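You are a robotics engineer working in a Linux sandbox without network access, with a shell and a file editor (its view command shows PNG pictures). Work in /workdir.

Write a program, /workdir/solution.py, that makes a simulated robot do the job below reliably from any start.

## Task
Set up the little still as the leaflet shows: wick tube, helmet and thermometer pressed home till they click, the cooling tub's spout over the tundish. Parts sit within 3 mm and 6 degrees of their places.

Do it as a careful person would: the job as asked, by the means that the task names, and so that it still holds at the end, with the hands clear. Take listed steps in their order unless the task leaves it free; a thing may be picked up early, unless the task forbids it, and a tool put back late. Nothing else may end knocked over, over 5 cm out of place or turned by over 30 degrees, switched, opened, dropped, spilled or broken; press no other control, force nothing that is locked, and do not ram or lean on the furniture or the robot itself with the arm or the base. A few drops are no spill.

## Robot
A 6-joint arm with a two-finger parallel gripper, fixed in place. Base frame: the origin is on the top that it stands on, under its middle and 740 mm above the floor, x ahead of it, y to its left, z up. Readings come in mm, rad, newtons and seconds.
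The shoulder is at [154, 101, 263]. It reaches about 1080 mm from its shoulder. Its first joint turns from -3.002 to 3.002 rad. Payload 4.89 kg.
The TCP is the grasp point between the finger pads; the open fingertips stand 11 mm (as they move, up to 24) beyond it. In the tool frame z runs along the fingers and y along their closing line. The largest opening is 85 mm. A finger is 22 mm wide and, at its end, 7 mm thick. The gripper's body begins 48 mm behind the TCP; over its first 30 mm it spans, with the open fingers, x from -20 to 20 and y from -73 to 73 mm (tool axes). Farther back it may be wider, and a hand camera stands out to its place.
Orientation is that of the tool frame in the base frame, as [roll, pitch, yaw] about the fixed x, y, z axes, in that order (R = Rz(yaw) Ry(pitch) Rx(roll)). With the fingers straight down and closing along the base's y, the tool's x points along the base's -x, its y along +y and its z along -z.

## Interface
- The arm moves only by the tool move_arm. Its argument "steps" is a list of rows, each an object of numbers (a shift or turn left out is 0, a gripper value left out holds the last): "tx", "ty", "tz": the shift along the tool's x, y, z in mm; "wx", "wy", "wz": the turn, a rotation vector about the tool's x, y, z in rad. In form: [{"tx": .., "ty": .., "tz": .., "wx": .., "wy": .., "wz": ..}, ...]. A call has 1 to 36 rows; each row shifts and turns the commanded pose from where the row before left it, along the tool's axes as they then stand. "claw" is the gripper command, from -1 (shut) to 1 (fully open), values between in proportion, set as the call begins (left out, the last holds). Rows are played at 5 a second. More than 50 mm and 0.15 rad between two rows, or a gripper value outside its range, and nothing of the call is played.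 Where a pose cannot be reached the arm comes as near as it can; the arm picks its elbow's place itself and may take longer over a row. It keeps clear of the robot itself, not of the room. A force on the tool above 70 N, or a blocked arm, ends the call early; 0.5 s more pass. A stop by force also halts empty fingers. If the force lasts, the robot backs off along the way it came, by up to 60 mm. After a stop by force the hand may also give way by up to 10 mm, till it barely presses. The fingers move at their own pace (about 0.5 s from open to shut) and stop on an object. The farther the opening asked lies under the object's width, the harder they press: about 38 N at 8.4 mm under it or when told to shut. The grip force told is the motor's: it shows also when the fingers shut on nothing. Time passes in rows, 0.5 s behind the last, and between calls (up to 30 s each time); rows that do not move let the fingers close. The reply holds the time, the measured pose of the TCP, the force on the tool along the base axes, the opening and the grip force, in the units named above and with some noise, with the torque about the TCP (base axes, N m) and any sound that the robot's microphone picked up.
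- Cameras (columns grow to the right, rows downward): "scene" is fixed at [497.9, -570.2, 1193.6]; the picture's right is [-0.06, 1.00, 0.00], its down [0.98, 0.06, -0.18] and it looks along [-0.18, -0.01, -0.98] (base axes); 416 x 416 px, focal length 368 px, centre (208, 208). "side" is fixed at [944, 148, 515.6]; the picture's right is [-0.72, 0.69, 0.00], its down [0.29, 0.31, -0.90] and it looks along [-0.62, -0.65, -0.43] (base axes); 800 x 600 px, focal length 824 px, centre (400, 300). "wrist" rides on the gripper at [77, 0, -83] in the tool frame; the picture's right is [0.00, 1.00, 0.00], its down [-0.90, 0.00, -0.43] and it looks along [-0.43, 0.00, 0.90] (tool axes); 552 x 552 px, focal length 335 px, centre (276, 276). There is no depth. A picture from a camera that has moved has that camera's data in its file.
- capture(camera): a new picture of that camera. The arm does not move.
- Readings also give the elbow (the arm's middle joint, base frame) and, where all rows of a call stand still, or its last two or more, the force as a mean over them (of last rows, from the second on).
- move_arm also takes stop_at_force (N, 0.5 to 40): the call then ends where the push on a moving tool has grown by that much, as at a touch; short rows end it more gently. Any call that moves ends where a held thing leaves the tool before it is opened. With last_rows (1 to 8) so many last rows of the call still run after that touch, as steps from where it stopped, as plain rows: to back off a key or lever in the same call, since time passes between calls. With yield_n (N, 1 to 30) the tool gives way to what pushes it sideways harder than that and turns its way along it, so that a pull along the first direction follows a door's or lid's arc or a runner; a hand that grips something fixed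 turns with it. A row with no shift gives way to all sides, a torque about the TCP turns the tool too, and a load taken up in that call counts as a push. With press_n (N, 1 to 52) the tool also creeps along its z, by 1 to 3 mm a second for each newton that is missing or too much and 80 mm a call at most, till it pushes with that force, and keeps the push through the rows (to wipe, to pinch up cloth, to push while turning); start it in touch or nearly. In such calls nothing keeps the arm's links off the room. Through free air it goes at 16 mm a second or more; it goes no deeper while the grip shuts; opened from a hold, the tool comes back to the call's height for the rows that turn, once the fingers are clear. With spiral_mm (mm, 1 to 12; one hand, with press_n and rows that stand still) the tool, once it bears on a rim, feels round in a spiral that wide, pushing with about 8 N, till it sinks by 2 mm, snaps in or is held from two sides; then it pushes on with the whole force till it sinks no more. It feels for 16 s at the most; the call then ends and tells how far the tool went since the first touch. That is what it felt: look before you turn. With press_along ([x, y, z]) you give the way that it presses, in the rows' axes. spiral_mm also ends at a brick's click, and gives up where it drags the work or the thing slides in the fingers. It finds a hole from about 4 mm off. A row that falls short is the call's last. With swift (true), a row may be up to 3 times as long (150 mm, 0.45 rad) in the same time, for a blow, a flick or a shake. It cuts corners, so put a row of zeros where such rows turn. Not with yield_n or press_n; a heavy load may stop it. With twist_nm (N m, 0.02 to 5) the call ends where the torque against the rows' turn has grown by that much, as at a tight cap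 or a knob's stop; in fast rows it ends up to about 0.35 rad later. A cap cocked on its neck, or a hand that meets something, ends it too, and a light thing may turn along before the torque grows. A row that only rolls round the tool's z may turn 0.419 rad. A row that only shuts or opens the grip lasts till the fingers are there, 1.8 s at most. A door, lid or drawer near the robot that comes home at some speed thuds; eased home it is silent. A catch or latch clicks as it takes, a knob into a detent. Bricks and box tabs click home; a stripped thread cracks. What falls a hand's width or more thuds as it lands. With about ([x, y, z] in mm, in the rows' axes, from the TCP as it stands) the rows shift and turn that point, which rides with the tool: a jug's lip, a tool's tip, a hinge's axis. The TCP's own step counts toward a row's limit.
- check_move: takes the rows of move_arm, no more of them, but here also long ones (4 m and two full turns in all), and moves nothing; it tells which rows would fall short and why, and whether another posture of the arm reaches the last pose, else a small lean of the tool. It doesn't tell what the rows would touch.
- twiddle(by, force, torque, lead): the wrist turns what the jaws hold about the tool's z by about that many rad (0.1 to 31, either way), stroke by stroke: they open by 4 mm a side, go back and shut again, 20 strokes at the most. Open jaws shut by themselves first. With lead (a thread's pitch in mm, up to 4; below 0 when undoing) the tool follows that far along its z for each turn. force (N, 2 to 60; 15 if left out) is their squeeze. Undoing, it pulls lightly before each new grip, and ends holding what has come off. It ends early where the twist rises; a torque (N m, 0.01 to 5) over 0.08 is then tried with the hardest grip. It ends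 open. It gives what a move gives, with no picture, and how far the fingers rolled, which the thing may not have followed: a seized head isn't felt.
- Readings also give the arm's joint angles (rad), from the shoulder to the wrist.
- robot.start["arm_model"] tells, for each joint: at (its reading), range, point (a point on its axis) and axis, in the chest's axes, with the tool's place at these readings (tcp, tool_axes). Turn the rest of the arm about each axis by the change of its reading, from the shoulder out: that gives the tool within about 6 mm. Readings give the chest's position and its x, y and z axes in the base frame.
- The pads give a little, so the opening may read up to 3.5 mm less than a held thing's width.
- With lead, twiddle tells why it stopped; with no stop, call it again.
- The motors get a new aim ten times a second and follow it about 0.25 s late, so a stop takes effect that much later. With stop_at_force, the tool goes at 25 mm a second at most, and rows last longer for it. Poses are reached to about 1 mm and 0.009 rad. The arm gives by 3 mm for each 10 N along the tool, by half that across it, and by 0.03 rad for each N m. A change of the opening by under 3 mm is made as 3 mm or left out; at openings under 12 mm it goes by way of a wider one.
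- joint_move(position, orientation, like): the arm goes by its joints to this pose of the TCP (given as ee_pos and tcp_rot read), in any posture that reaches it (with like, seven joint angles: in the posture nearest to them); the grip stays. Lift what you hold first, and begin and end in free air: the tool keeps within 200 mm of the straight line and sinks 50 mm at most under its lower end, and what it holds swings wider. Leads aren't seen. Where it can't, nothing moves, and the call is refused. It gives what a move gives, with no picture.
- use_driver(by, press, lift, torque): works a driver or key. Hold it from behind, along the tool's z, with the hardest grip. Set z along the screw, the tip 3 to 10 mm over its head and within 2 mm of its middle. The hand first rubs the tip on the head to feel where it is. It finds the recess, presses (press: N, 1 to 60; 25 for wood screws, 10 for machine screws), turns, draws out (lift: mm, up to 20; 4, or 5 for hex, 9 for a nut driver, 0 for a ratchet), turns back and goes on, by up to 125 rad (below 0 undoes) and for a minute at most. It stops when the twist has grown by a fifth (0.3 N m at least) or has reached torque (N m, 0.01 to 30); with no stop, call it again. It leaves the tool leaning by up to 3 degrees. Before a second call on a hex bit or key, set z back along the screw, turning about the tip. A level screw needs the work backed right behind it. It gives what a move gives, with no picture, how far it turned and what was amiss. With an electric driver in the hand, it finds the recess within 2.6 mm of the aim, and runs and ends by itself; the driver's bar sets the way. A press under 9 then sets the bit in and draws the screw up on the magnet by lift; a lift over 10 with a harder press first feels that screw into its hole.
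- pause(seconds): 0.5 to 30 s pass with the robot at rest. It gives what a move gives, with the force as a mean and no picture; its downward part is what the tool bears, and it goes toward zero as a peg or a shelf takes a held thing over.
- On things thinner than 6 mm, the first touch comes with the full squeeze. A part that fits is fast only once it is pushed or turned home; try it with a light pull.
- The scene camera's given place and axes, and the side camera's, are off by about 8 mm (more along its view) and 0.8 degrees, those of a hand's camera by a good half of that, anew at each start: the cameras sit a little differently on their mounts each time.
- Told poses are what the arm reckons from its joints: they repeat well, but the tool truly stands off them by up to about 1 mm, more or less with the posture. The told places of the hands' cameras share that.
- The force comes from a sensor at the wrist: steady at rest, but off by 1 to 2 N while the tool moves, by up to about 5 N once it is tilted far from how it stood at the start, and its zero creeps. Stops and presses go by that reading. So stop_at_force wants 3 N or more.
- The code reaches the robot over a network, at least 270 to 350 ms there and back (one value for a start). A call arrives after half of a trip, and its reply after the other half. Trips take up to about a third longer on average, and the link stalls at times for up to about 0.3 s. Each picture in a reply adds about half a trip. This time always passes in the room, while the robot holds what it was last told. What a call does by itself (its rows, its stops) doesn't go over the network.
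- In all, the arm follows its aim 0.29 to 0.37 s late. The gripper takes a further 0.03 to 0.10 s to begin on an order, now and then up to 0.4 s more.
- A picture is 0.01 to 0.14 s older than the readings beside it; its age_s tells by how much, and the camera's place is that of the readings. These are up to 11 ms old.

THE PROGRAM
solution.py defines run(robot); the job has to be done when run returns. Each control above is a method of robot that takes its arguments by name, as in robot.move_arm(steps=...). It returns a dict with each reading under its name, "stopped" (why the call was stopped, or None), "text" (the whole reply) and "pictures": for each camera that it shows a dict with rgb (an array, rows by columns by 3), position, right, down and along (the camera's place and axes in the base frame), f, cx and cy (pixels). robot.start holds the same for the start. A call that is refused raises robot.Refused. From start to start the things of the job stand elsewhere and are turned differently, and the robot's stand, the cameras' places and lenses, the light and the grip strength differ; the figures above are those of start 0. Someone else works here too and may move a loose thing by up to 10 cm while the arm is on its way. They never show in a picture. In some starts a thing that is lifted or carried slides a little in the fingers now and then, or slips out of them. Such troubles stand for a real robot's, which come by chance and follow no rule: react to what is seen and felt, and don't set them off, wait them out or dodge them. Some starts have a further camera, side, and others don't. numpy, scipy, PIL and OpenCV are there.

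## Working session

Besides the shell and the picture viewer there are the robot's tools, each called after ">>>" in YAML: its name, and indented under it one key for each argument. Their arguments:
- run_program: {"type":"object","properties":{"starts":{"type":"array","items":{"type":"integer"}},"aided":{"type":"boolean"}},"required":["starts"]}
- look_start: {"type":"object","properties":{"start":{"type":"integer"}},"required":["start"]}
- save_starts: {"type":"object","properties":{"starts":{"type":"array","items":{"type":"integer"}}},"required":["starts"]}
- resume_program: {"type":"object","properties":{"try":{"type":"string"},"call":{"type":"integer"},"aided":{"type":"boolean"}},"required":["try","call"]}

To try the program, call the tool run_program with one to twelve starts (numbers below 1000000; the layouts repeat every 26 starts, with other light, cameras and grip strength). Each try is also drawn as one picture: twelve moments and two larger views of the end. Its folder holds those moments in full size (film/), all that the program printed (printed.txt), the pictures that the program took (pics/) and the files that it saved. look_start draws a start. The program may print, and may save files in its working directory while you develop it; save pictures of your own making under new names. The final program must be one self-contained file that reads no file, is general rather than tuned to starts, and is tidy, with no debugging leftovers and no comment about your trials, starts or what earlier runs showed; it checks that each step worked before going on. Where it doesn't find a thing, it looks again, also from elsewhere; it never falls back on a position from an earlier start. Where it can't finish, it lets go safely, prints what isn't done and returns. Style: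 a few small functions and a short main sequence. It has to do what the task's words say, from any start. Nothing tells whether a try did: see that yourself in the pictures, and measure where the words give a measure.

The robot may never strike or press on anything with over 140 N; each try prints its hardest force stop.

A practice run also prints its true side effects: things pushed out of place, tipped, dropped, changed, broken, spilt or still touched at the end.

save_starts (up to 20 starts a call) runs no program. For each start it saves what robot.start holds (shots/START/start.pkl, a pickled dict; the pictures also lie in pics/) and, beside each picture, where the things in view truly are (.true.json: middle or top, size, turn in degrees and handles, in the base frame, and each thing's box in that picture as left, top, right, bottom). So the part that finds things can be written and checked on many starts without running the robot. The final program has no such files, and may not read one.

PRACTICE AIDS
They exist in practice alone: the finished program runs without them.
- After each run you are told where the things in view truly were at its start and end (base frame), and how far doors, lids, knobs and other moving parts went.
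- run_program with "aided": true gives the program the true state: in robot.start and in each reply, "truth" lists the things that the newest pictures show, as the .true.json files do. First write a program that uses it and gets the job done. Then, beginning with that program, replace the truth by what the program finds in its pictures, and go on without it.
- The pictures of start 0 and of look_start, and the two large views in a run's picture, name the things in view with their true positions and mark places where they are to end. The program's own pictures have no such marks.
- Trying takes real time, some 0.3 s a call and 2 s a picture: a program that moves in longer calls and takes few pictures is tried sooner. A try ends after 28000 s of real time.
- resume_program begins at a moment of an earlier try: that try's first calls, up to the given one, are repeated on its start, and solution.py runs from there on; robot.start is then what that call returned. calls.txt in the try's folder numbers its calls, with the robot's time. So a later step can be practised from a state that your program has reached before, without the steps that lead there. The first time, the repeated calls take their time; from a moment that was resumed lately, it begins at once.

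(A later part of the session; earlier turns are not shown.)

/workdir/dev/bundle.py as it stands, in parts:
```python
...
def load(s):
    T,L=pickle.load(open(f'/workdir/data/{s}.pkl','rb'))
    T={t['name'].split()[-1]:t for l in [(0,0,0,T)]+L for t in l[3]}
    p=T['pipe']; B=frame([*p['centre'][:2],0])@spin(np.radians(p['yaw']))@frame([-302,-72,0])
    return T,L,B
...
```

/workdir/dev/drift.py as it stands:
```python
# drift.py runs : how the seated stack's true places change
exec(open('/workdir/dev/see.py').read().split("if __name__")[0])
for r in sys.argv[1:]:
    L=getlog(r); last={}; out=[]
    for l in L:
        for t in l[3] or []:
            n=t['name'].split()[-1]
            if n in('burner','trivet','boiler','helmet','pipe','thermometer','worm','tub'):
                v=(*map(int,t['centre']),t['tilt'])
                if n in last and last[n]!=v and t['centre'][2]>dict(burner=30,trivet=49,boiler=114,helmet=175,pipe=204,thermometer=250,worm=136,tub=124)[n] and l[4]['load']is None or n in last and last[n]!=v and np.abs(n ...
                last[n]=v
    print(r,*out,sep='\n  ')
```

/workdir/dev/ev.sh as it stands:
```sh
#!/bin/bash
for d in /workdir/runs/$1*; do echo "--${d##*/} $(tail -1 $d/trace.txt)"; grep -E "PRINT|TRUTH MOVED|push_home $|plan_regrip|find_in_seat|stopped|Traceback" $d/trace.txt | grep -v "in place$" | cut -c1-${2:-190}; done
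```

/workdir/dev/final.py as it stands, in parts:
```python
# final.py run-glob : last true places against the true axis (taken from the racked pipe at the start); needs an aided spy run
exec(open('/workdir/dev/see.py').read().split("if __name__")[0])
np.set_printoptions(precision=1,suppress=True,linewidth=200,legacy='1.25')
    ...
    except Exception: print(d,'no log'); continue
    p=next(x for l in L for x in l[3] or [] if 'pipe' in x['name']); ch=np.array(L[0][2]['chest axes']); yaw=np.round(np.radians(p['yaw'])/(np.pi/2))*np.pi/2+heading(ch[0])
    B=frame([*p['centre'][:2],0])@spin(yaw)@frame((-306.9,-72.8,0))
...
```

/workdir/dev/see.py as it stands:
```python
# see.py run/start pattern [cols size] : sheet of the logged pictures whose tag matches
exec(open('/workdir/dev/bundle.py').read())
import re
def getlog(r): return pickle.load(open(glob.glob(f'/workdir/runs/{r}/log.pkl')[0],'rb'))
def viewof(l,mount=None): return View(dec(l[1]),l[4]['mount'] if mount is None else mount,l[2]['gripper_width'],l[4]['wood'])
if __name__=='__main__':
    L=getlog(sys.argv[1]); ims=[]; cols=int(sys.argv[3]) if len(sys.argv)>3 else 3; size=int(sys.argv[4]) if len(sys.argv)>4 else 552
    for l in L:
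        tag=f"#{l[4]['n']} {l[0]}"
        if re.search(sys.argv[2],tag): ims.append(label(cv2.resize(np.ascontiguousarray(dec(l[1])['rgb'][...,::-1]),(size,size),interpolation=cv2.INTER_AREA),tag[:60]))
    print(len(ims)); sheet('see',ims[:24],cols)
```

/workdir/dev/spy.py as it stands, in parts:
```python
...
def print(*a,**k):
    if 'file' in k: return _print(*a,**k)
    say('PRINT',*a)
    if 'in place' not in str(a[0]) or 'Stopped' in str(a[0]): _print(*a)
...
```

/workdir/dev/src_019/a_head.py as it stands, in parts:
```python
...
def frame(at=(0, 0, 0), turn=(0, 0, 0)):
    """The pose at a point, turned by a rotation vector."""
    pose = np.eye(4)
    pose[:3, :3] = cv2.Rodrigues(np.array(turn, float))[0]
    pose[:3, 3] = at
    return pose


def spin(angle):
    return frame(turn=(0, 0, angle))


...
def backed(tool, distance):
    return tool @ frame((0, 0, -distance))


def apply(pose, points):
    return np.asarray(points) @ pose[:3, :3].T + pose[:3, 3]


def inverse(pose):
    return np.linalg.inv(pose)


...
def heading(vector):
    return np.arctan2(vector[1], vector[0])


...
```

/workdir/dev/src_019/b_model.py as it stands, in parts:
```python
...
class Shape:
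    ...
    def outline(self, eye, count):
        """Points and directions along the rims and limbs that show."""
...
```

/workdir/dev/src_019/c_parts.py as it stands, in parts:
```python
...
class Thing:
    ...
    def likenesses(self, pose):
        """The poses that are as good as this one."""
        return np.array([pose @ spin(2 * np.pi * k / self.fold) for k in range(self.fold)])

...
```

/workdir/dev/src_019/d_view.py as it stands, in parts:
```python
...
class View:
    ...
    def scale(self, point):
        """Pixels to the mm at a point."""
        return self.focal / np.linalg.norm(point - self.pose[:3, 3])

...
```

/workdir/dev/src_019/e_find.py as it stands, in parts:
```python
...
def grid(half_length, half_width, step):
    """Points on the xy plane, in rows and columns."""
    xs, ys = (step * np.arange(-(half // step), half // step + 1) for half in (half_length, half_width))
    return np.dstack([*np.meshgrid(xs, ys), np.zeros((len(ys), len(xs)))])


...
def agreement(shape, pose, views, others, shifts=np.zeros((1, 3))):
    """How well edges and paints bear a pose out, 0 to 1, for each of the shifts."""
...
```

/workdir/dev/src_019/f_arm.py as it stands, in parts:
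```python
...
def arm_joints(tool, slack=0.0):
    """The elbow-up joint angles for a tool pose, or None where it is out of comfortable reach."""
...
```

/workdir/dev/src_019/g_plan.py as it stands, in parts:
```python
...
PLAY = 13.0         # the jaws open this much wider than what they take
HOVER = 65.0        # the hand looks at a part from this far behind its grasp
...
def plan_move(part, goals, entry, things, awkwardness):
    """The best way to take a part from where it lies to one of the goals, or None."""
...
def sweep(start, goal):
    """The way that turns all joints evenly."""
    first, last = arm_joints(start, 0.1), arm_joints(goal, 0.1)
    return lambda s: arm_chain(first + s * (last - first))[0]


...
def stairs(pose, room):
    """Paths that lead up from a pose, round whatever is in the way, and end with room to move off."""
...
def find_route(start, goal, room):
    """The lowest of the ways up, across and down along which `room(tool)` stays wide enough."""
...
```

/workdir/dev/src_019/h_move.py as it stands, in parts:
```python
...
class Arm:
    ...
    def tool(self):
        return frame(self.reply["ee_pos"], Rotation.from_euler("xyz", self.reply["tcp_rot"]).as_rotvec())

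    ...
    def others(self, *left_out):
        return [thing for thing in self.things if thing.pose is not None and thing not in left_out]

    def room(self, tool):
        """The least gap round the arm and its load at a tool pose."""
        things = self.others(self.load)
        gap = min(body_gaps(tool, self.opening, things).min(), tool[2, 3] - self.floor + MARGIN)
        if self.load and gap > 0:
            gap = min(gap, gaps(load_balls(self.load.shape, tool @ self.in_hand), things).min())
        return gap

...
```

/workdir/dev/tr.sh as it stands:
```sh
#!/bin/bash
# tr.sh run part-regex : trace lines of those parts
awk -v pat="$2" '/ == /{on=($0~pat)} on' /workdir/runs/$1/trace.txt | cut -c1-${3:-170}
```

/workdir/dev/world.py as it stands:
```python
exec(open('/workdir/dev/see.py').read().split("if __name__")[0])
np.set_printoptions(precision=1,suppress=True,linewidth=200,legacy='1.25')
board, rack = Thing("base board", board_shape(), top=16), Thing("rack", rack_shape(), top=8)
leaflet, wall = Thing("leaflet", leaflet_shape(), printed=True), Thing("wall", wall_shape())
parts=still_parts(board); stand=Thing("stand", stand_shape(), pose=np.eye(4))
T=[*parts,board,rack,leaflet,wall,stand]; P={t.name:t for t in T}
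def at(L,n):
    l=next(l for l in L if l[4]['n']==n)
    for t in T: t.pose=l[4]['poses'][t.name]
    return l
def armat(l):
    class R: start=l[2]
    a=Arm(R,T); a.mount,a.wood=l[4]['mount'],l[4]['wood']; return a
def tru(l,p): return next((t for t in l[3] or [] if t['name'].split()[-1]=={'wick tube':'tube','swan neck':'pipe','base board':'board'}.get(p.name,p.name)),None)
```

```bash
cd /workdir && dev/tr.sh 019_start9 'wick' 200 | head -60; dev/ev.sh 018 150 | grep -E "^--|TRUTH MOVED|PRINT"; dev/ev.sh 019 150 | grep -E "^--|TRUTH MOVED|PRINT"
```

```text
#72 == wick tube 195.8 try 0 err [ 0.7  0.4 -0.5] tilt 0.0/0
#72   plan_move cost 9.8 w 16 lift 14 lean 0/0 at [ 428.7 -319.6   33.1] 24s
#76    TRUTH MOVED tub [486.0, -244.0, 34.0] [501.0, -315.0, 34.0] 0
#76   locate 0.73 moved [-0.3 -0.1  0. ] err [ 0.4  0.3 -0.5] tilt 0.0/0
#82   locate TROUBLE it is not where it was
#82   take TROUBLE it is not where it was
#82 PRINT wick tube: it is not where it was
#83   let_go 
#85    TRUTH MOVED tub [501.0, -315.0, 34.0] [509.0, -312.0, 34.0] 0
#90   jogged 0.81 -> 0.81 tilt 0 -> 0 at [ 428.2 -319.8    9.5]
#90   study wick tube err [ 0.2  0.2 -0.5] tilt 0.0/0
#90 == wick tube 271.1 try 1 err [ 0.2  0.2 -0.5] tilt 0.0/0
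#90   plan_move cost 10.5 w 16 lift 14 lean 15/15 at [ 429.8 -325.6   32.3] 28s
#93   locate 0.86 moved [-0.1  0.1  0. ] err [ 0.1  0.3 -0.5] tilt 0.0/0
#98    MOVE wick tube:feel<take ['stop_at_force'] wrist_force: [-0.3, 0.1, 1.2] | gripper_width: 29.2 | stops so far: 1, the hardest at 70 N | stopped in row 11: the force on the tool passed its limit
#98   take TROUBLE something is in the fingers' way
#98 PRINT wick tube: something is in the fingers' way
#99   let_go 
#106   jogged 0.79 -> 0.79 tilt 0 -> 0 at [ 428.3 -319.6    9.5]
#106   study wick tube err [ 0.3  0.4 -0.5] tilt 0.0/0
#106 == wick tube 343.4 try 2 err [ 0.3  0.4 -0.5] tilt 0.0/0
#106   plan_move cost 11.9 w 16 lift 14 lean 0/0 at [ 428.3 -319.6   33.1] 25s
#111   locate 0.47 moved [ 0.2 -0.2  0. ] err [ 0.4  0.2 -0.5] tilt 0.0/0
#117   locate 0.60 moved [-0.1  0.   0. ] err [ 0.3  0.2 -0.5] tilt 0.0/0
#123   locate 0.67 moved [-0.   1.1  0. ] err [ 1.3  0.4 -0.5] tilt 0.0/0
#124   take width 16.0 F [ 0.  -0.4 -0.3]
#129   check_hold 0.57 d [-0.  -0.1  1.8] [ 0.  -0.1  0. ] err [-0.4 -0.9 -2.6] tilt 0.2/0
#129   sighted burner [-0.2  0.1] + [-0.2  0.1]
#134   lower True [-0.  -0.1 -0.5] F [ 0.4 -0.4  1.4]
#139    MOVE wick tube:follow<shift<press<seat<put [] wrist_force: [-1.2, 4.5, 24.3] | gripper_width: 16.0 | heard: snap | stops so far: 1, the hardest at 70 N
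#139   press clicked True sank [ 0.  -0.7 -1.4] calls 5 F [-0.8  4.7 23.8]
#148   misfit wick tube 0.43 score 0.71 d [0.  1.3 0.7] err [0.  0.5 0.2] tilt 0.3/0
#148   sighted wick tube [0. 0.] + [0. 0.]
#148 PRINT wick tube: in place
--018_start11 #491 END 1022.3 162.834888771
--018_start13 #499 END 1015.1 154.141911781
--018_start16 #515 END 1094.7 220.474151976
--018_start21 #489 END 1054.1 162.208708975
--018_start24 #524 END 1157.8 166.57158759
--018_start5 #570 END 1337.6 518.81505111
#86    TRUTH MOVED tube [313.0, -118.0, 18.0] [259.0, -154.0, 16.0] 90
#86 PRINT wick tube: it is not where it was
--018_start7 #495 END 1001.7 166.63948586
--018_start8 #648 END 1525.1 456.631937926
#140 PRINT trivet: it slipped out of the fingers
#144    TRUTH MOVED boiler [283.0, -696.0, 36.0] [285.0, -693.0, 36.0] 0
#169    TRUTH MOVED trivet [272.0, -934.0, 35.0] [275.0, -933.0, 35.0] 180
#477 PRINT tub: it does not sit right
--019_start1 #495 END 1038.9 153.916870656
--019_start17 #601 END 1388.1 231.791765598
#473 PRINT worm: there is no free way
--019_start18 #537 END 1184.5 181.533988206
#425 PRINT swan neck: it slipped out of the fingers
--019_start2 #571 END 1193.8 158.387328276
#191    TRUTH MOVED sieve [272.0, -722.0, 16.0] [184.0, -716.0, 16.0] 0
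#191 PRINT sieve: it is not where it was
#351 PRINT tundish: it slipped out of the fingers
--019_start20 #518 END 1101.5 139.180029659
#449    TRUTH MOVED thermometer [400.0, -91.0, 12.0] [396.0, -32.0, 9.0] 48
#449 PRINT thermometer: it is not where it was
--019_start25 #539 END 1078.3 149.741990664
#150 PRINT trivet: it does not sit right
--019_start38 #498 END 1015.6 134.460615708
--019_start52 #617 END 1408.2 262.098957708
#82    TRUTH MOVED tube [416.0, -415.0, 10.0] [471.0, -456.0, 8.0] 90
#82 PRINT wick tube: it is not where it was
--019_start9 #554 END 1257.3 255.212283413
#76    TRUTH MOVED tub [486.0, -244.0, 34.0] [501.0, -315.0, 34.0] 0
#82 PRINT wick tube: it is not where it was
#85    TRUTH MOVED tub [501.0, -315.0, 34.0] [509.0, -312.0, 34.0] 0
#98 PRINT wick tube: something is in the fingers' way
#382 PRINT tub: it is not where it was
```

```bash
cd /workdir && export OMP_NUM_THREADS=1 OPENBLAS_NUM_THREADS=1 && cat > dev/nb.py <<'E'
# nb.py runs : scores of loose neighbours in take/study views
exec(open('/workdir/dev/world.py').read())
out=[]
for r in sys.argv[1:]:
    L=getlog(r)
    for l in L:
        if 'take' not in l[0]: continue
        at(L,l[4]['n']); v=viewof(l); cur=l[0].split(':')[0]
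        for p in parts:
            if p.pose is None or p.name in l[4]['seated'] or p.name==cur: continue
            o=[t for t in T if t.pose is not None and t is not p]
            n=len(v.outline(p.shape,p.pose,o,120)[0])
            if n<15: continue
            s=agreement(p.shape,p.pose,[v],o,grid(4,4,2).reshape(-1,3)).max()
            t=tru(l,p); e=np.linalg.norm((p.middle-t['centre'])[:2]) if t else -1
            out.append((r,l[4]['n'],cur,p.name,n,round(float(s),2),round(v.scale(p.middle),2),round(e,1),round(np.linalg.norm((p.middle-P[cur].middle)[:2]))))
pickle.dump(out,open(f'/tmp/nb_{sys.argv[1]}.pkl','wb'))
E
(time python dev/nb.py $(ls runs | grep ^018)) 2>&1 | grep real & (time python dev/nb.py $(ls runs | grep ^019)) 2>&1 | grep real; wait
python - <<'E'
import pickle,glob
o=sum((pickle.load(open(f,'rb')) for f in glob.glob('/tmp/nb_*.pkl')),[])
print(len(o))
for x in sorted(o,key=lambda x:x[5])[:60]: print(x)
E
```

```text
real	0m42.385s
real	0m51.838s
307
('019_start9', 343, 'tundish', 'tub', 18, 0.0, np.float64(1.3), np.float64(72.4), 171)
('019_start9', 76, 'wick tube', 'tub', 92, 0.01, np.float64(2.04), np.float64(73.3), 96)
('019_start9', 82, 'wick tube', 'tub', 51, 0.01, np.float64(3.16), np.float64(73.3), 96)
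('019_start9', 93, 'wick tube', 'tub', 81, 0.01, np.float64(1.78), np.float64(72.4), 96)
('018_start16', 439, 'swan neck', 'thermometer', 41, 0.03, np.float64(0.83), np.float64(2.0), 339)
('018_start16', 445, 'swan neck', 'thermometer', 30, 0.03, np.float64(0.83), np.float64(2.0), 339)
('018_start13', 161, 'boiler', 'thermometer', 19, 0.05, np.float64(1.44), np.float64(1.4), 157)
('018_start13', 167, 'boiler', 'thermometer', 18, 0.07, np.float64(1.43), np.float64(1.4), 157)
('018_start7', 395, 'worm', 'thermometer', 27, 0.08, np.float64(1.45), np.float64(1.9), 156)
('018_start11', 283, 'flask', 'thermometer', 40, 0.09, np.float64(1.14), np.float64(0.9), 185)
('018_start7', 389, 'worm', 'thermometer', 26, 0.09, np.float64(1.45), np.float64(1.9), 155)
('018_start11', 277, 'flask', 'thermometer', 48, 0.1, np.float64(1.14), np.float64(0.9), 185)
('019_start25', 307, 'flask', 'tub', 20, 0.11, np.float64(1.55), np.float64(1.0), 115)
('019_start52', 539, 'swan neck', 'thermometer', 17, 0.11, np.float64(1.15), np.float64(1.1), 188)
('018_start11', 155, 'boiler', 'thermometer', 29, 0.11, np.float64(0.88), np.float64(0.9), 273)
('019_start52', 202, 'wick tube', 'tub', 19, 0.12, np.float64(0.8), np.float64(0.8), 297)
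('018_start11', 271, 'flask', 'tub', 18, 0.12, np.float64(1.91), np.float64(0.6), 129)
('018_start5', 164, 'wick tube', 'tub', 15, 0.12, np.float64(1.82), np.float64(0.5), 121)
('019_start18', 310, 'tundish', 'tub', 19, 0.14, np.float64(1.97), np.float64(0.7), 127)
('019_start52', 196, 'wick tube', 'tub', 38, 0.17, np.float64(0.73), np.float64(0.8), 299)
('019_start52', 465, 'tub', 'swan neck', 31, 0.17, np.float64(1.63), np.float64(0.8), 163)
('019_start17', 348, 'tundish', 'tub', 17, 0.18, np.float64(1.19), np.float64(0.4), 198)
('018_start21', 268, 'flask', 'worm', 23, 0.18, np.float64(1.67), np.float64(0.5), 98)
('019_start20', 333, 'tub', 'worm', 23, 0.19, np.float64(1.66), np.float64(1.0), 141)
('019_start9', 123, 'wick tube', 'worm', 49, 0.19, np.float64(3.7), np.float64(0.3), 62)
('018_start24', 309, 'tundish', 'thermometer', 37, 0.23, np.float64(1.51), np.float64(0.5), 144)
('019_start38', 38, 'burner', 'trivet', 25, 0.24, np.float64(2.15), np.float64(1.4), 139)
('019_start52', 387, 'flask', 'worm', 39, 0.24, np.float64(1.94), np.float64(1.4), 113)
('018_start5', 492, 'swan neck', 'thermometer', 45, 0.24, np.float64(0.88), np.float64(0.8), 285)
('019_start25', 44, 'burner', 'sieve', 87, 0.25, np.float64(3.18), np.float64(0.6), 96)
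('018_start21', 349, 'tub', 'worm', 19, 0.25, np.float64(1.61), np.float64(0.5), 121)
('018_start21', 355, 'tub', 'worm', 16, 0.25, np.float64(1.61), np.float64(0.5), 121)
('018_start8', 493, 'tub', 'worm', 24, 0.25, np.float64(1.01), np.float64(0.2), 187)
('019_start17', 485, 'worm', 'swan neck', 39, 0.26, np.float64(1.12), np.float64(0.9), 193)
('019_start52', 76, 'wick tube', 'worm', 39, 0.26, np.float64(2.22), np.float64(1.4), 117)
('019_start52', 82, 'wick tube', 'flask', 92, 0.26, np.float64(3.27), np.float64(1.2), 81)
('019_start2', 51, 'burner', 'thermometer', 45, 0.27, np.float64(3.13), np.float64(1.5), 108)
('018_start21', 306, 'tundish', 'worm', 18, 0.27, np.float64(1.47), np.float64(0.5), 152)
('019_start18', 45, 'burner', 'trivet', 18, 0.28, np.float64(1.76), np.float64(1.0), 151)
('019_start25', 50, 'burner', 'sieve', 87, 0.28, np.float64(3.17), np.float64(0.6), 96)
('019_start9', 382, 'tub', 'worm', 19, 0.28, np.float64(1.31), np.float64(0.3), 133)
('018_start8', 487, 'tub', 'thermometer', 101, 0.28, np.float64(1.04), np.float64(0.9), 113)
('019_start2', 45, 'burner', 'thermometer', 45, 0.29, np.float64(3.16), np.float64(1.5), 108)
('019_start38', 345, 'tub', 'thermometer', 50, 0.29, np.float64(1.85), np.float64(1.5), 117)
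('019_start52', 426, 'tundish', 'tub', 33, 0.29, np.float64(1.5), np.float64(0.8), 117)
('018_start16', 254, 'helmet', 'thermometer', 99, 0.29, np.float64(1.57), np.float64(2.0), 106)
('018_start8', 493, 'tub', 'thermometer', 103, 0.29, np.float64(1.27), np.float64(0.9), 114)
('019_start9', 117, 'wick tube', 'worm', 47, 0.3, np.float64(3.71), np.float64(0.3), 62)
('019_start17', 130, 'wick tube', 'tundish', 22, 0.31, np.float64(3.12), np.float64(0.7), 110)
('019_start17', 308, 'flask', 'tub', 27, 0.31, np.float64(1.75), np.float64(0.4), 88)
('019_start18', 51, 'burner', 'thermometer', 31, 0.31, np.float64(1.92), np.float64(0.3), 108)
('019_start18', 156, 'boiler', 'worm', 18, 0.31, np.float64(1.28), np.float64(0.3), 171)
('019_start2', 112, 'trivet', 'boiler', 16, 0.31, np.float64(1.19), np.float64(0.3), 169)
('019_start20', 86, 'wick tube', 'tundish', 28, 0.31, np.float64(1.93), np.float64(0.3), 109)
('019_start9', 111, 'wick tube', 'worm', 49, 0.31, np.float64(2.22), np.float64(0.3), 62)
('018_start11', 87, 'wick tube', 'tub', 59, 0.31, np.float64(3.56), np.float64(0.6), 81)
('018_start16', 248, 'helmet', 'thermometer', 98, 0.31, np.float64(1.26), np.float64(2.0), 109)
('018_start7', 424, 'swan neck', 'thermometer', 35, 0.31, np.float64(1.54), np.float64(1.9), 141)
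('018_start8', 487, 'tub', 'worm', 47, 0.31, np.float64(0.89), np.float64(0.2), 187)
('018_start21', 45, 'burner', 'thermometer', 44, 0.32, np.float64(1.58), np.float64(0.9), 142)
```

```bash
cd /workdir && export OMP_NUM_THREADS=1 OPENBLAS_NUM_THREADS=1 && cat > dev/table.py <<'E'
# table.py globs : final true offsets (board frame), each part; reference = mean of burner & flask? no: racked pipe
exec(open('/workdir/dev/see.py').read().split("if __name__")[0])
A=(-72.5,12.8); Q=(87.5,12.8); F=(87.5,-47.2)
REF=dict(burner=(*A,32),tube=(*A,52),trivet=(*A,51),boiler=(*A,116),sieve=(*A,149),helmet=(*A,177),thermometer=(*A,252),pipe=(6.8,12.8,206.4),worm=(*Q,138),tub=(87.5,-4,126),flask=(*F,38),tundish=(*F,62))
print(' '*8+''.join(f'{k[:7]:>12}' for k in REF)); E=[]
for d in sorted(sum((glob.glob(f'/workdir/runs/{g}') for g in sys.argv[1:]),[])):
    try: L=getlog(d.split('/')[-1])
    except Exception: continue
    p=next(x for l in L for x in l[3] or [] if 'pipe' in x['name']); ch=np.array(L[0][2]['chest axes']); yaw=np.round(np.radians(p['yaw'])/(np.pi/2))*np.pi/2+heading(ch[0])
    B=frame([*p['centre'][:2],0])@spin(yaw)@frame((-306.9,-72.8,0))
    t={x['name'].split()[-1]:x for l in L for x in l[3] or []}
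    e=np.array([[*(apply(inverse(B),t[k]['centre'])-ref),t[k]['tilt']] for k,ref in REF.items()]); E.append(e)
    print(f"{d.split('/')[-1].replace('start',''):8}"+''.join(f"{a:5.1f}{b:5.1f}{'t%d'%c if 0<c<10 else '  ' if c==0 else '!!'}" for a,b,z,c in e))
E=np.array(E); print('median  '+''.join(f"{a:5.1f}{b:5.1f}  " for a,b,z,c in np.median(E,0)))
E
python dev/table.py '018*' '019*'; python - <<'E'
import json
print(json.dumps(json.load(open('/workdir/shots/0/pics/000_scene.true.json')))[:1500]) if __import__('os').path.exists('/workdir/shots/0/pics/000_scene.true.json') else print(__import__('glob').glob('/workdir/shots/0/*'))
E
```

```text
              burner        tube      trivet      boiler       sieve      helmet     thermom        pipe        worm         tub       flask     tundish
018_11    0.4 -0.0    0.4 -0.0    0.4 -0.0    0.4 -0.0    1.4 -0.0    0.4 -0.0    0.4 -0.0    0.1 -1.0   -0.6 -1.0t1 -0.6 -0.2    0.4 -0.0    0.4 -0.0t1
018_13   -0.6 -0.0   -0.6 -0.0    0.4 -0.0    1.4 -1.0    1.4 -1.0    1.4 -1.0    1.4 -1.0    1.1 -1.0    0.4 -0.0t2 -0.6 -0.2    0.4 -1.0    0.4 -1.0  
018_16    1.4  0.0    1.4  0.0   -0.6  0.0    0.4 -1.0   -0.6 -1.0    0.4 -1.0   -0.6 -1.0t1 -0.9 -1.0    0.4  0.0    0.4 -0.2   -0.6  0.0   -0.6  0.0t1
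018_21    1.4 -0.0    1.4 -0.0    0.4 -1.0    1.4 -2.0    0.4 -2.0    1.4 -2.0    1.4 -2.0    1.1 -1.0    2.4 -0.0    1.4 -0.2    0.4 -1.0    0.4 -1.0t2
018_24    0.4 -1.0    0.4 -1.0    0.4 -1.0    1.4 -2.0    1.4 -2.0    1.4 -2.0    1.4 -1.0t2  1.1 -3.0    0.4 -3.0t3 -0.6 -1.2   -0.6  0.0   -0.6  0.0  
018_5     0.4  0.0    0.4  0.0    0.4  0.0    0.4 -1.0    0.4 -1.0    0.4 -1.0    0.4 -1.0t1  1.1  0.0    0.4  2.0    0.4  0.8    0.4  0.0    0.4  0.0  
018_7     1.4  0.0    1.4  0.0    0.4  0.0    1.4  0.0    2.4  1.0    1.4  0.0    1.4  0.0t1  1.1  0.0    0.4 -1.0    0.4 -1.2    0.4  0.0    0.4  0.0  
018_8     0.4 -1.0    0.4 -1.0    0.4 -1.0    1.4 -2.0    1.4 -1.0    1.4 -2.0    0.4 -2.0t1  0.1 -1.0    0.4 -1.0    0.4 -1.2    0.4 -1.0    0.4 -1.0t2
019_1     1.4 -0.0    1.4 -0.0    0.4 -0.0    0.4 -1.0    1.4 -1.0    0.4 -1.0    1.4 -1.0    1.1 -1.0   -0.6 -1.0t1  0.4 -1.2    0.4 -1.0    0.4 -1.0  
019_17    0.4 -0.0    0.4 -0.0    0.4 -1.0    0.4 -0.0    0.4 -0.0    0.4 -0.0    0.4 -0.0    0.1  1.0    0.4  1.0    0.4  0.8    1.4 -1.0    0.4 -1.0  
019_18   -0.6 -1.0   -0.6 -1.0    0.4  0.0    0.4 -1.0    0.4  0.0    0.4 -1.0    0.4 -1.0    0.1  0.0   -0.6  1.0t1 -0.6 -0.2    0.4 -1.0    0.4 -1.0  
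019_2     1.4 -0.0    1.4 -0.0    0.4 -1.0    2.4 -1.0    1.4 -1.0    2.4 -1.0    2.4 -1.0    2.1 -1.0    1.4 -1.0t1  0.4 -0.2    0.4  0.0    0.4  0.0  
019_20    0.4  0.0    0.4  0.0   -0.6  0.0   -1.6  1.0   -1.6  1.0   -1.6  1.0   -1.6  3.0t3 -0.9  2.0t3 -0.6  1.0   -0.6 -0.2   -0.6  0.0   -0.6  0.0  
019_25    0.4 -0.0    0.4 -0.0   -0.6 -0.0    0.4 -0.0    0.4 -0.0    0.4 -0.0    1.4 -0.0    1.1 -0.0    0.4  1.0    0.4  0.8    0.4  0.0    0.4  0.0  
019_38    0.4 -0.0    0.4 -0.0   -0.6 -0.0   -1.6 -0.0   -1.6 -0.0   -1.6 -0.0   -1.6 -0.0t1 -1.9 -0.0   -0.6  0.0t1  0.4  0.8    0.4 -1.0    0.4 -1.0t1
019_52    0.4 -1.0    0.4 -1.0    0.4 -1.0    0.4 -2.0    0.4 -2.0    0.4 -2.0    0.4 -1.0t1  0.1 -1.0   -0.6 -1.0t1 -0.6 -1.2   -0.6 -1.0   -0.6 -1.0  
019_9     1.4 -1.0    1.4 -1.0    1.4 -1.0    1.4 -1.0    1.4 -1.0    1.4 -1.0    1.4 -1.0t1  1.1 -0.0    1.4  0.0    1.4 -0.2    0.4 -1.0    0.4 -1.0t1
median    0.4 -0.0    0.4 -0.0    0.4 -0.0    0.4 -1.0    0.4 -1.0    0.4 -1.0    0.4 -1.0    1.1 -1.0    0.4 -0.0    0.4 -0.2    0.4 -1.0    0.4 -1.0  
{"time_s": 0.0, "things": [{"name": "spirit burner", "centre": [165.0, -695.0, 16.0], "size": [44.0, 44.0, 31.0], "yaw": -86.0, "tilt": 0, "foot_top_z": [0.0, 31.0], "box": [168, 163, 182, 178]}, {"name": "iron trivet", "centre": [414.0, -958.0, 35.0], "size": [100.0, 98.0, 70.0], "yaw": 72.0, "tilt": 0, "foot_top_z": [0.0, 70.0], "box": [65, 223, 99, 256]}, {"name": "copper boiler", "centre": [505.0, -675.0, 36.0], "size": [98.0, 98.0, 72.0], "yaw": 0.0, "tilt": 0, "foot_top_z": [0.0, 72.0], "box": [157, 259, 189, 291]}, {"name": "mash sieve", "centre": [124.0, -579.0, 16.0], "size": [44.0, 44.0, 31.0], "yaw": -174.0, "tilt": 0, "foot_top_z": [0.0, 31.0], "box": [204, 155, 217, 168]}, {"name": "sample flask", "centre":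 [400.0, -334.0, 22.0], "size": [36.0, 36.0, 44.0], "yaw": 27.0, "tilt": 0, "foot_top_z": [0.0, 44.0], "box": [276, 241, 288, 253]}, {"name": "enamel tundish", "centre": [148.0, -516.0, 16.0], "size": [30.0, 30.0, 31.0], "yaw": -56.0, "tilt": 0, "foot_top_z": [0.0, 31.0], "box": [224, 162, 234, 172]}, {"name": "cooling tub", "centre": [160.0, -399.0, 34.0], "size": [58.0, 92.0, 68.0], "yaw": 84.0, "tilt": 0, "foot_top_z": [0.0, 68.0], "box": [255, 156, 276, 188]}, {"name": "copper worm", "centre": [302.0, -392.0, 42.0], "size": [42.0, 42.0, 84.0], "yaw": 174.0, "tilt": 0, "foot_top_z": [0.0, 84.0], "box": [259, 208, 273, 222]}, {"name": "swan neck pipe", "centre": [229.0, -251.0, 53.0], "size": [174.0, 15.0, 89.0], "yaw": 90.0, "tilt": 0, "foot_top_z": [8.0, 97
```

```bash
cd /workdir && for r in 019_start2 019_start38 019_start20 018_start21; do dev/tr.sh $r '== boiler' 150 | grep -E "==|plan_move|check_hold|sighted|lower|press|misfit"; done; dev/tr.sh 019_start20 '== (thermo|swan)' 150| grep -E "==|plan_move|check_hold|sighted|lower|press|misfit"; dev/tr.sh 018_start24 '== (worm|swan|thermo)' 150| grep -E "==|plan_move|check_hold|sighted|lower|press|misfit"
```

```text
#143 == boiler 336.5 try 0 err [-0.   0.3  0. ] tilt 0.0/0
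#143   plan_move cost 0.7 w 56 lift 14 lean 0/0 at [ 401.  -778.7   78.6]
#164   check_hold 0.46 d [ 0.1  0.2 -0.3] [-0.1  0.1 -0. ] err [ 0.7 -0.1 -0.3] tilt 0.4/0
#164   sighted trivet [ 0.2 -0.1] + [0.1 0.2]
#169   lower True [0.2 0.1 0.3] F [ 0.6 -0.2  1. ]
#172   press clicked False sank [-0.7 -0.7 -0.4] calls 3 F [-0.1  2.2 15.8]
#181   misfit boiler 0.11 score 0.67 d [-0.1  0.3 -0.3] err [-0.   0.6 -0.3] tilt 0.3/0
#181   sighted boiler [0. 0.] + [ 0.  -0.1]
#143 == boiler 341.3 try 0 err [-1.8  0.4  0. ] tilt 0.0/0
#143   plan_move cost 0.7 w 56 lift 14 lean 0/0 at [ 459.2 -667.6   78.6]
#165   check_hold 0.58 d [ 0.2  0.2 -0.6] [-0.1  0.2 -0. ] err [-1.8  0.5  0.1] tilt 0.4/0
#165   sighted trivet [-0.7  0.5] + [-0.2  0.1]
#170   lower True [ 0.4 -0.6  0.4] F [-0.6 -0.5  0.5]
#172   press clicked False sank [ 0.1 -0.4 -0.1] calls 2 F [-0.6 -1.  13.3]
#179   misfit boiler 0.34 score 0.73 d [-0.3 -1.  -0.2] err [-0.9  0.3 -0.2] tilt 0.2/0
#179   sighted boiler [0. 0.] + [0. 0.]
#146 == boiler 354.2 try 0 err [-0.6 -0.5  0. ] tilt 0.0/0
#146   plan_move cost 0.7 w 56 lift 14 lean 0/0 at [ 268.4 -752.5   78.6]
#166   check_hold 0.62 d [ 0.2 -0.   0.1] [ 0.   0.2 -0. ] err [ 0.3 -0.8 -0.8] tilt 0.3/0
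#166   sighted trivet [ 0.6 -0.1] + [-0.2  0.1]
#171   lower True [-0.5 -0.7 -0.3] F [-0.2  0.3 -0.3]
#173   press clicked False sank [ 0.1 -0.9 -0.1] calls 2 F [-1.2 -0.2  9.8]
#180   misfit boiler 0.36 score 0.71 d [-0.1 -1.1  0.1] err [ 0.  -0.6  0.1] tilt 0.2/0
#180   sighted boiler [0. 0.] + [0. 0.]
#148 == boiler 381.6 try 0 err [0.3 0.4 0. ] tilt 0.0/0
#148   plan_move cost 0.8 w 56 lift 14 lean 0/0 at [ 111.3 -423.6   78.6]
#170   check_hold 0.56 d [-0.1  0.  -0.2] [-0.  -0.1  0. ] err [ 0.6  0.4 -0.1] tilt 0.2/0
#170   sighted trivet [0.  0.2] + [ 0.1 -0.1]
#175   lower True [ 0.  -0.6  0.1] F [0.4 0.2 0.3]
#177   press clicked False sank [-0.3 -0.3 -0.1] calls 2 F [-0.5  2.5 12.9]
#184   misfit boiler 0.17 score 0.65 d [-0.   0.5  0.4] err [0.7 1.2 0.4] tilt 0.3/0
#184   sighted boiler [0. 0.] + [-0.1  0.1]
#401 == swan neck 833.4 try 0 err [ 0.1 -0.7 -0.7] tilt 0.0/0 yaw -0.0
#401   plan_move cost 3.1 w 8.8 lift 35 lean 4/4 at [ 230.1 -236.1   94.7]
#423   check_hold 0.56 d [-0. -0. -0.] [-0.  -0.1  0.1] err [ 1.2 -0.9 -0.4] tilt 0.6/0 yaw 0.4
#423   sighted helmet [0.4 0.1] + [0. 0.]
#423   sighted worm [0.4 0.1] + [ 0.2 -0.1]
#428   lower True [ 0.2 -0.  -0.3] F [-1.   1.9  3. ]
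#430   press clicked False sank [ 0.1 -0.2  0. ] calls 2 F [-1.2  3.6 11.5]
#438   misfit swan neck 0.19 score 0.61 d [-0.   0.4 -0.1] err [ 0.5 -1.4  0.6] tilt 0.7/0 yaw -0.2
#438   sighted swan neck [0. 0.] + [0. 0.]
#438 == thermometer 903.8 try 0 err [1.2 0.2 0. ] tilt 0.0/0
#438   plan_move cost 2.1 w 28 lift 14 lean 0/0 at [401.2 -90.8  32.9]
#470 == thermometer 996.0 try 2 err [ 0.8 -0.5 -0. ] tilt 50.2/48
#470   plan_move cost 8.5 w 28 lift 17 lean 9/45 at [396.7 -24.9  32.1] 10s
#492   check_hold 0.49 d [0.1 0.1 0. ] [-0.  0.  0.] err [ 0.1  0.4 -0.2] tilt 0.7/1
#492   sighted swan neck [-0.3 -0. ] + [0. 0.]
#497   lower True [-0.4 -0.1  5. ] F [-1.2 -0.4  1. ]
#502    MOVE thermometer:follow<shift<press<seat<put [] wrist_force: [-0.6, 1.0, 18.4] | gripper_width: 28.1 | heard: snap
#502   press clicked True sank [ 0.2 -0.1 -4.8] calls 5 F [-0.3 -2.1 15.9]
#511   misfit thermometer 0.40 score 0.76 d [-0.9 -0.8 -0.3] err [ 0.8 -0.6 -0.3] tilt 1.1/3
#511   sighted thermometer [0. 0.] + [-0.1  0. ]
#517   misfit tundish 0.29 score 0.73 d [-0.2 -0.4  0.9] err [ 1.2 -0.4  0.4] tilt 0.2/0
#379 == worm 854.9 try 0 err [-0.4 -0.6 -0.3] tilt 89.9/90
#379   plan_move cost 10.0 w 20.4 lift 17 lean 45/45 at [ 418.6 -259.1   33.3]
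#399   check_hold 0.47 d [-0.6 -0.  -0.1] [ 0.  -0.2 -0. ] err [ 0.5 -0.7 -0.9] tilt 0.4/1
#399   sighted tub [-0.7  0.4] + [0.  0.1]
#405   lower True [ 0.3 -1.5 -0.8] F [-0.3  0.1  2.4]
#407   press clicked False sank [-0.2  0.1  0. ] calls 2 F [ 0.3  0.4 13.3]
#414   misfit worm 0.58 score 0.33 d [0.7 0.2 0.1] err [1.  0.4 0.1] tilt 2.3/0
#414   sighted worm [0. 0.] + [ 0.1 -0. ]
#414 == swan neck 943.9 try 0 err [ 0.4 -1.2 -0.7] tilt 0.0/0 yaw -0.3
#414   plan_move cost 1.6 w 8.8 lift 35 lean 0/0 at [ 229.3 -268.6   95.4]
#435   check_hold 0.53 d [0.2 0.  0.2] [ 0.1  0.3 -0.1] err [ 1.5 -1.4 -0.2] tilt 1.0/1 yaw -0.1
#435   sighted helmet [0.4 0.3] + [0. 0.]
#435   sighted worm [0.4 0.3] + [-0.3 -0.1]
#440   lower True [ 0.5 -0.5 -0.3] F [-0.3  0.3  1.7]
#442   press clicked False sank [ 0.  -0.3  0. ] calls 2 F [-1.   2.1 10.7]
#449   misfit swan neck 0.28 score 0.64 d [-0.7 -0.4  0.1] err [-0.  -1.4  0.8] tilt 1.0/0 yaw -0.8
#449   sighted swan neck [0. 0.] + [-0.1 -0. ]
#449 == thermometer 1013.2 try 0 err [0.2 0.5 0. ] tilt 0.0/0
#449   plan_move cost 4.6 w 28 lift 14 lean 30/30 at [  40.2 -330.    31. ]
#469   check_hold 0.81 d [-1.2 -0.1 -0.7] [-0.  -5.2 -0. ] err [-0.3 -0.3  0.6] tilt 4.6/0
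#469   sighted swan neck [ 0.1 -0.1] + [0. 0.]
#474   lower True [0.7 0.3 8.7] F [-0.4  0.9  1.5]
#488   press clicked False sank [  0.5   1.4 -16.8] calls 14 F [ 0.   2.2 29.5]
#510    MOVE thermometer:follow<shift<press<push_home [] wrist_force: [-1.9, -4.0, 13.6] | gripper_width: 0.0 | heard: snap
#510   press clicked True sank [-0.3 -2.6 -8. ] calls 7 F [-1.7 -4.  13.7]
#519   misfit thermometer 1.84 score 0.75 d [0.2 2.2 1.3] err [-0.1  0.3  0.3] tilt 7.4/2
#519   sighted thermometer [0. 0.] + [0.3 0.3]
#524   misfit tundish 0.16 score 0.71 d [-0.3 -0.2  0.5] err [ 1.  -0.5  0. ] tilt 0.3/0
```

```bash
cd /workdir && export OMP_NUM_THREADS=1 OPENBLAS_NUM_THREADS=1 && python dev/drift.py 019_start20 018_start24 | cut -c1-100 | tail -50; python - <<'E'
exec(open('/workdir/dev/world.py').read())
L=getlog('019_start20')
for l in L:
    if l[4]['n']>480:
        a=armat(l); print(l[4]['n'],l[0][:30],a.tool[:3,3],a.tool[:3,2],a.tool[:3,1],[(t['name'][-6:],t['centre'],t['tilt']) for t in l[3] if t['name'].split()[-1] in('pipe','thermometer','helmet')])
E
```

```text
019_start20
  #69 burner: burner(290, -579, 32, 0)
  #144 trivet: trivet(290, -579, 51, 0)
  #178 boiler: trivet(290, -580, 51, 0)
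  #178 boiler: boiler(290, -580, 116, 0)
  #255 helmet: boiler(289, -581, 116, 0)
  #255 helmet: helmet(289, -581, 177, 0)
  #363 tub: tub(307, -420, 126, 0)
  #399 worm: worm(289, -420, 138, 0)
  #436 swan neck: pipe(289, -501, 206, 0)
  #509 thermometer: pipe(288, -501, 207, 3)
  #509 thermometer: thermometer(287, -581, 252, 3)
018_start24
  #75 burner: burner(290, -630, 32, 0)
  #148 trivet: trivet(290, -630, 51, 0)
  #182 boiler: boiler(291, -630, 116, 0)
  #260 helmet: helmet(291, -630, 177, 0)
  #369 tub: tub(307, -470, 126, 0)
  #412 worm: tub(307, -471, 126, 0)
  #412 worm: worm(290, -471, 138, 0)
  #447 swan neck: pipe(290, -551, 206, 0)
  #517 thermometer: boiler(291, -629, 116, 0)
  #517 thermometer: worm(292, -470, 138, 3)
  #517 thermometer: pipe(292, -550, 207, 0)
  #517 thermometer: helmet(291, -629, 177, 0)
  #517 thermometer: thermometer(290, -629, 253, 2)
485 thermometer:take [396.6 -24.1  32.8] [-0.1 -0.1 -1. ] [ 0.9  0.4 -0.1] [('k pipe', [289.0, -501.0, 206.0], 0), ('helmet', [289.0, -581.0, 177.0], 0), ('ometer', [397.0, -32.0, 9.0], 48)]
492 thermometer:aim<put [ 301.5 -585.   301. ] [-0.7  0.2 -0.7] [ 0.3  1.  -0. ] [('k pipe', [289.0, -501.0, 206.0], 0), ('helmet', [289.0, -581.0, 177.0], 0), ('ometer', [289.0, -582.0, 280.0], 1)]
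509 thermometer: [ 344.4 -596.7  318.3] [-0.7  0.2 -0.7] [0.3 1.  0. ] [('k pipe', [288.0, -501.0, 207.0], 3), ('helmet', [289.0, -581.0, 177.0], 0), ('ometer', [287.0, -581.0, 252.0], 3)]
511 thermometer:look_at<look_round [ 295.3 -586.7  311.5] [ 0.  0. -1.] [0.6 0.8 0. ] [('k pipe', [288.0, -501.0, 207.0], 3), ('helmet', [289.0, -581.0, 177.0], 0), ('ometer', [287.0, -581.0, 252.0], 3)]
515 tundish:look_at<look_round<mis [ 370.1 -405.3  152.2] [-0.1 -0.1 -1. ] [ 0.6 -0.8  0. ] [('k pipe', [288.0, -501.0, 207.0], 3), ('helmet', [289.0, -581.0, 177.0], 0), ('ometer', [287.0, -581.0, 252.0], 3)]
517 tundish:look_at<look_round<mis [ 373.1 -428.8  152.1] [-0.2  0.1 -1. ] [-0.3 -0.9 -0. ] [('k pipe', [288.0, -501.0, 207.0], 3), ('helmet', [289.0, -581.0, 177.0], 0), ('ometer', [287.0, -581.0, 252.0], 3)]
```

```bash
cd /workdir && dev/tr.sh 018_start8 '== tub' 170 | grep -vE "sighted" | head -40; dev/tr.sh 019_start17 '== worm' 170 | grep -vE "sighted" | head -24
```

```text
#439 == tub 1084.6 try 0 err [ 0.9 -0.2  0. ] tilt 0.0/0 yaw 0.4
#439   plan_move cost 1.2 w 58 lift 14 lean 0/0 at [ 484.9 -266.4   63.1]
#443   locate 0.57 moved [-0.3 -0.3  0. ] err [ 0.7 -0.5  0. ] tilt 0.0/0 yaw 0.5
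#449   locate 0.53 moved [-0.   0.2  0. ] err [ 0.7 -0.4  0. ] tilt 0.0/0 yaw 0.4
#455   locate 0.49 moved [0.3 0.2 0. ] err [ 0.  -0.2  0. ] tilt 0.0/0 yaw 0.5
#456   take width 58.0 F [ 0.  -0.6 -1.2]
#462   check_hold 0.51 d [ 0.1 -0.1  1.9] [ 0.1  0.1 -0. ] err [-1.3  1.1 -1.2] tilt 0.2/0 yaw 4.2
#467   lower True [-0.5 -0.4 -0.9] F [-0.3  0.3  1.2]
#469   press clicked False sank [-0.1  0.   0. ] calls 2 F [-0.9  4.6 13.4]
#477   misfit tub 1.07 score 0.68 d [ 0.5 -1.3  0.5] err [-0.6 -0.5  0.5] tilt 0.6/0 yaw 0.8
#477 PRINT tub: it does not sit right
#478   let_go 
#484   jogged 0.68 -> 0.68 tilt 1 -> 1 at [ 306.8 -371.4  126.5]
#484   study tub err [-0.2 -0.4  0.5] tilt 0.6/0 yaw 0.6
#484 == tub 1181.1 try 1 err [-0.2 -0.4  0.5] tilt 0.6/0 yaw 0.6
#484   plan_move cost 3.0 w 58 lift 23 lean 1/0 at [ 289.6 -370.1  155.4]
#487   locate 0.62 moved [ 0.2 -0.1  0. ] err [-0.  -0.6  0.5] tilt 0.6/0 yaw 0.5
#493   locate 0.60 moved [-0.1  0.3  0. ] err [-0.2 -0.4  0.5] tilt 0.6/0 yaw 0.4
#499   locate 0.53 moved [-0.1  0.4  0. ] err [-0.3  0.1  0.5] tilt 0.6/0 yaw 0.5
#500   take width 58.0 F [-0.7  0.1 -1.3]
#502   check_hold 0.58 d [-0.4  0.2 -0.2] [-0.3 -0.4  0.1] err [-0.4  0.   0.6] tilt 0.4/1 yaw 0.3
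#507   lower True [ 0.4 -0.5  0.6] F [-0.2 -0.7  1.6]
#509   press clicked False sank [ 0.2 -0.1 -0.1] calls 2 F [-2.3 -1.  12.3]
#516   misfit tub 0.29 score 0.66 d [ 0.8 -0.4  0.1] err [-0.4  0.4  0.1] tilt 0.4/0 yaw 0.1
#516 PRINT tub: in place
#524   jogged 0.55 -> 0.55 tilt 90 -> 90 at [ 256.7 -191.1   28.6]
#524   study worm err [-0.3 -0.1  0.6] tilt 89.8/90
#472 == worm 1113.5 try 0 err [-0.2 -0.3  0. ] tilt 0.0/0
#472   plan_move cost 4.9 w 20.4 lift 14 lean 15/15 at [ 123.3 -266.5   91.5]
#473   take TROUBLE there is no free way
#473 PRINT worm: there is no free way
#474   let_go 
#481   jogged 0.45 -> 0.45 tilt 0 -> 0 at [ 121.5 -262.1   42. ]
#481   study worm err [-0.5 -0.1  0. ] tilt 0.0/0
#481 == worm 1151.8 try 1 err [-0.5 -0.1  0. ] tilt 0.0/0
#481   plan_move cost 4.7 w 20.4 lift 14 lean 15/15 at [ 124.  -265.8   91.5]
#485   locate 0.41 moved [ 0.7 -0.2  0. ] err [ 0.1 -0.4  0. ] tilt 0.0/0
#491   locate 0.36 moved [-0.2 -0.2  0. ] err [-0.  -0.6  0. ] tilt 0.0/0
#497   locate 0.35 moved [0.1 0.1 0. ] err [ 0.1 -0.5  0. ] tilt 0.0/0
#498   take width 20.5 F [ 2.3 -1.4 -1.9]
#502   check_hold 0.32 d [-0.5 -0.  -0.4] [ 0.  -0.2 -0. ] err [-0.1 -0.1  1. ] tilt 0.5/1
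#508   lower True [ 0.1 -0.4  0.6] F [-0.3 -0.2  1.2]
#510   press clicked False sank [ 0.2 -0.1  0. ] calls 2 F [-1.2  2.  11.5]
#518   misfit worm 0.46 score 0.37 d [-0.   0.8  0.3] err [-0.1  0.2  0.3] tilt 1.9/0
#518 PRINT worm: in place
```

```bash
cd /workdir && export OMP_NUM_THREADS=1 OPENBLAS_NUM_THREADS=1 && cat > /tmp/t.py <<'E'
exec(open('/workdir/dev/world.py').read())
L=getlog('019_start17')
l=[l for l in L if l[4]['n']<=472][-1]; nx=[l for l in L if l[4]['n']>472][0]
at(L,nx[4]['n']); a=armat(l); w=P['worm']
print(l[0],a.tool[:3,3],a.tool[:3,2],np.round(arm_joints(a.tool,.1),2))
pl=plan_move(w,w.likenesses(w.home),w.entry,a.others(w),a.awkwardness); a.opening=pl.width+PLAY
g=backed(pl.pick,HOVER); print(pl.cost,g[:3,3],g[:3,2],np.round(arm_joints(g,.1),2),a.room(a.tool),a.room(g))
u=stairs(a.tool,a.room); d=stairs(g,a.room)
print(len(u),[p[-1][:3,3] for p in u][-3:]); print(len(d),[p[-1][:3,3] for p in d])
if u and d:
    way=sweep(u[-1][-1],d[-1][-1]); print([round(a.room(way(s))) for s in np.linspace(0,1,15)])
print(find_route(a.tool,g,a.room) is not None)
E
python /tmp/t.py
```

```text
worm:look_at<look_round<find_parts<find_anywhere<search<study [  58.1 -246.3  197. ] [-0. -0. -1.] [-2.1 -0.6  2.6  2.   1.6 -2.5]
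4.910937999719854 [ 129.1 -282.2  154.3] [-0.1  0.2 -1. ] [-1.7 -0.1  2.5  2.1  1.7 -0.5] 25.0 25.0
14 [array([  58.1, -246.3,  395. ]), array([  58.1, -246.3,  413. ]), array([  58.1, -246.3,  431. ])]
16 [array([ 129.1, -282.2,  154.3]), array([ 129.1, -282.2,  172.3]), array([ 129.1, -282.2,  190.3]), array([ 129.1, -282.2,  208.3]), array([ 129.1, -282.2,  226.3]), array([ 129.1, -282.2,  244.3]), array([ 129.1, -282.2,  262.3]), array([ 129.1, -282.2,  280.3]), array([ 129.1, -282.2,  298.3]), array([ 129.1, -282.2,  316.3]), array([ 129.1, -282.2,  334.3]), array([ 129.1, -282.2,  352.3]), array([ 129.1, -282.2,  370.3]), array([ 129.1, -282.2,  388.3]), array([ 129.1, -282.2,  406.3]), array([ 129.1, -282.2,  424.3])]
[25, 25, 23, 16, 11, 6, 4, 3, 4, 6, 10, 14, 21, 25, 25]
False
```

```bash
cd /workdir && head -30 runs/019_start17/trace.txt | cut -c1-260; grep -l find_anywhere runs/01[89]*/trace.txt; grep -B3 -A8 "find_anywhere" runs/019_start17/trace.txt | cut -c1-170
```

```text
#2   find_board 0.47 [ 297.6 -406.2]
#4   combed 0.47
#14   calibrate_on 0.67
#34   survey 10
#34   jogged 0.33 -> 0.33 tilt 0 -> 0 at [ 121.1 -262.2   42. ] 9s
#34   identify found [('burner', 0.73), ('wick tube', 0.58), ('trivet', 0.64), ('boiler', 0.8), ('sieve', 0.79), ('helmet', 0.86), ('flask', 0.84), ('tundish', 0.6), ('tub', 0.74), ('thermometer', 0.7)] missing ['worm'] 34s
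#34   jogged 0.33 -> 0.33 tilt 0 -> 0 at [ 121.1 -262.2   42. ]
#34   identify found [] missing ['worm'] 22s
#40   identify found [] missing ['worm']
#47   identify found [] missing ['worm']
#53   identify found [] missing ['worm']
#59   identify found [] missing ['worm']
#65   identify found [] missing ['worm']
#71   identify found [] missing ['worm']
#77   identify found [] missing ['worm']
#77      burner err [-0.2 -0.4 -0.5] tilt 0.0/0
#77      wick tube err [-0.2 -0.6 -0.5] tilt 0.0/0
#77      trivet err [-1.3 -0.7  0. ] tilt 0.0/0 yaw 0.2
#77      boiler err [-0.  -0.4  0. ] tilt 0.0/0
#77      sieve err [-0.2 -0.4 -0.5] tilt 0.0/0
#77      helmet err [-1.2 -0.9  0. ] tilt 0.0/0
#77      flask err [-0.1 -0.3  0. ] tilt 0.0/0
#77      tundish err [-0.7  0.  -0.4] tilt 0.0/0
#77      tub err [-0.1 -0.4  0. ] tilt 0.0/0 yaw -0.8
#77      worm none
#77      swan neck err [-0.6 -0.7 -0.7] tilt 0.0/0 yaw 0.1
#77      thermometer err [-1.9  0.9  0. ] tilt 0.0/0
#77   find_everything mount [ 1.9  1.8 10.7] board [ 300.7 -406.5] leaflet [  65.  -795.2] [67.0, -795.0, 133.0] rack [227.4  72.8   0. ] 96s
#77 == burner 273.0 try 0 err [-0.2 -0.4 -0.5] tilt 0.0/0
#77   plan_move cost 4.5 w 44 lift 14 lean 0/0 at [ 448.8 -615.4   30.8]
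runs/019_start17/trace.txt
runs/019_start52/trace.txt
#463   identify found [] missing ['worm']
#472   jogged 0.47 -> 0.47 tilt 0 -> 0 at [ 121.8 -262.3   42. ]
#472   identify found [('worm', 0.47)] missing []
#472   find_anywhere worm err [-0.2 -0.3  0. ] tilt 0.0/0 50s
#472   search worm err [-0.2 -0.3  0. ] tilt 0.0/0 50s
#472   study worm err [-0.2 -0.3  0. ] tilt 0.0/0 55s
#472 == worm 1113.5 try 0 err [-0.2 -0.3  0. ] tilt 0.0/0
#472   plan_move cost 4.9 w 20.4 lift 14 lean 15/15 at [ 123.3 -266.5   91.5]
#473   take TROUBLE there is no free way
#473 PRINT worm: there is no free way
#474   let_go 
#481   jogged 0.45 -> 0.45 tilt 0 -> 0 at [ 121.5 -262.1   42. ]
```

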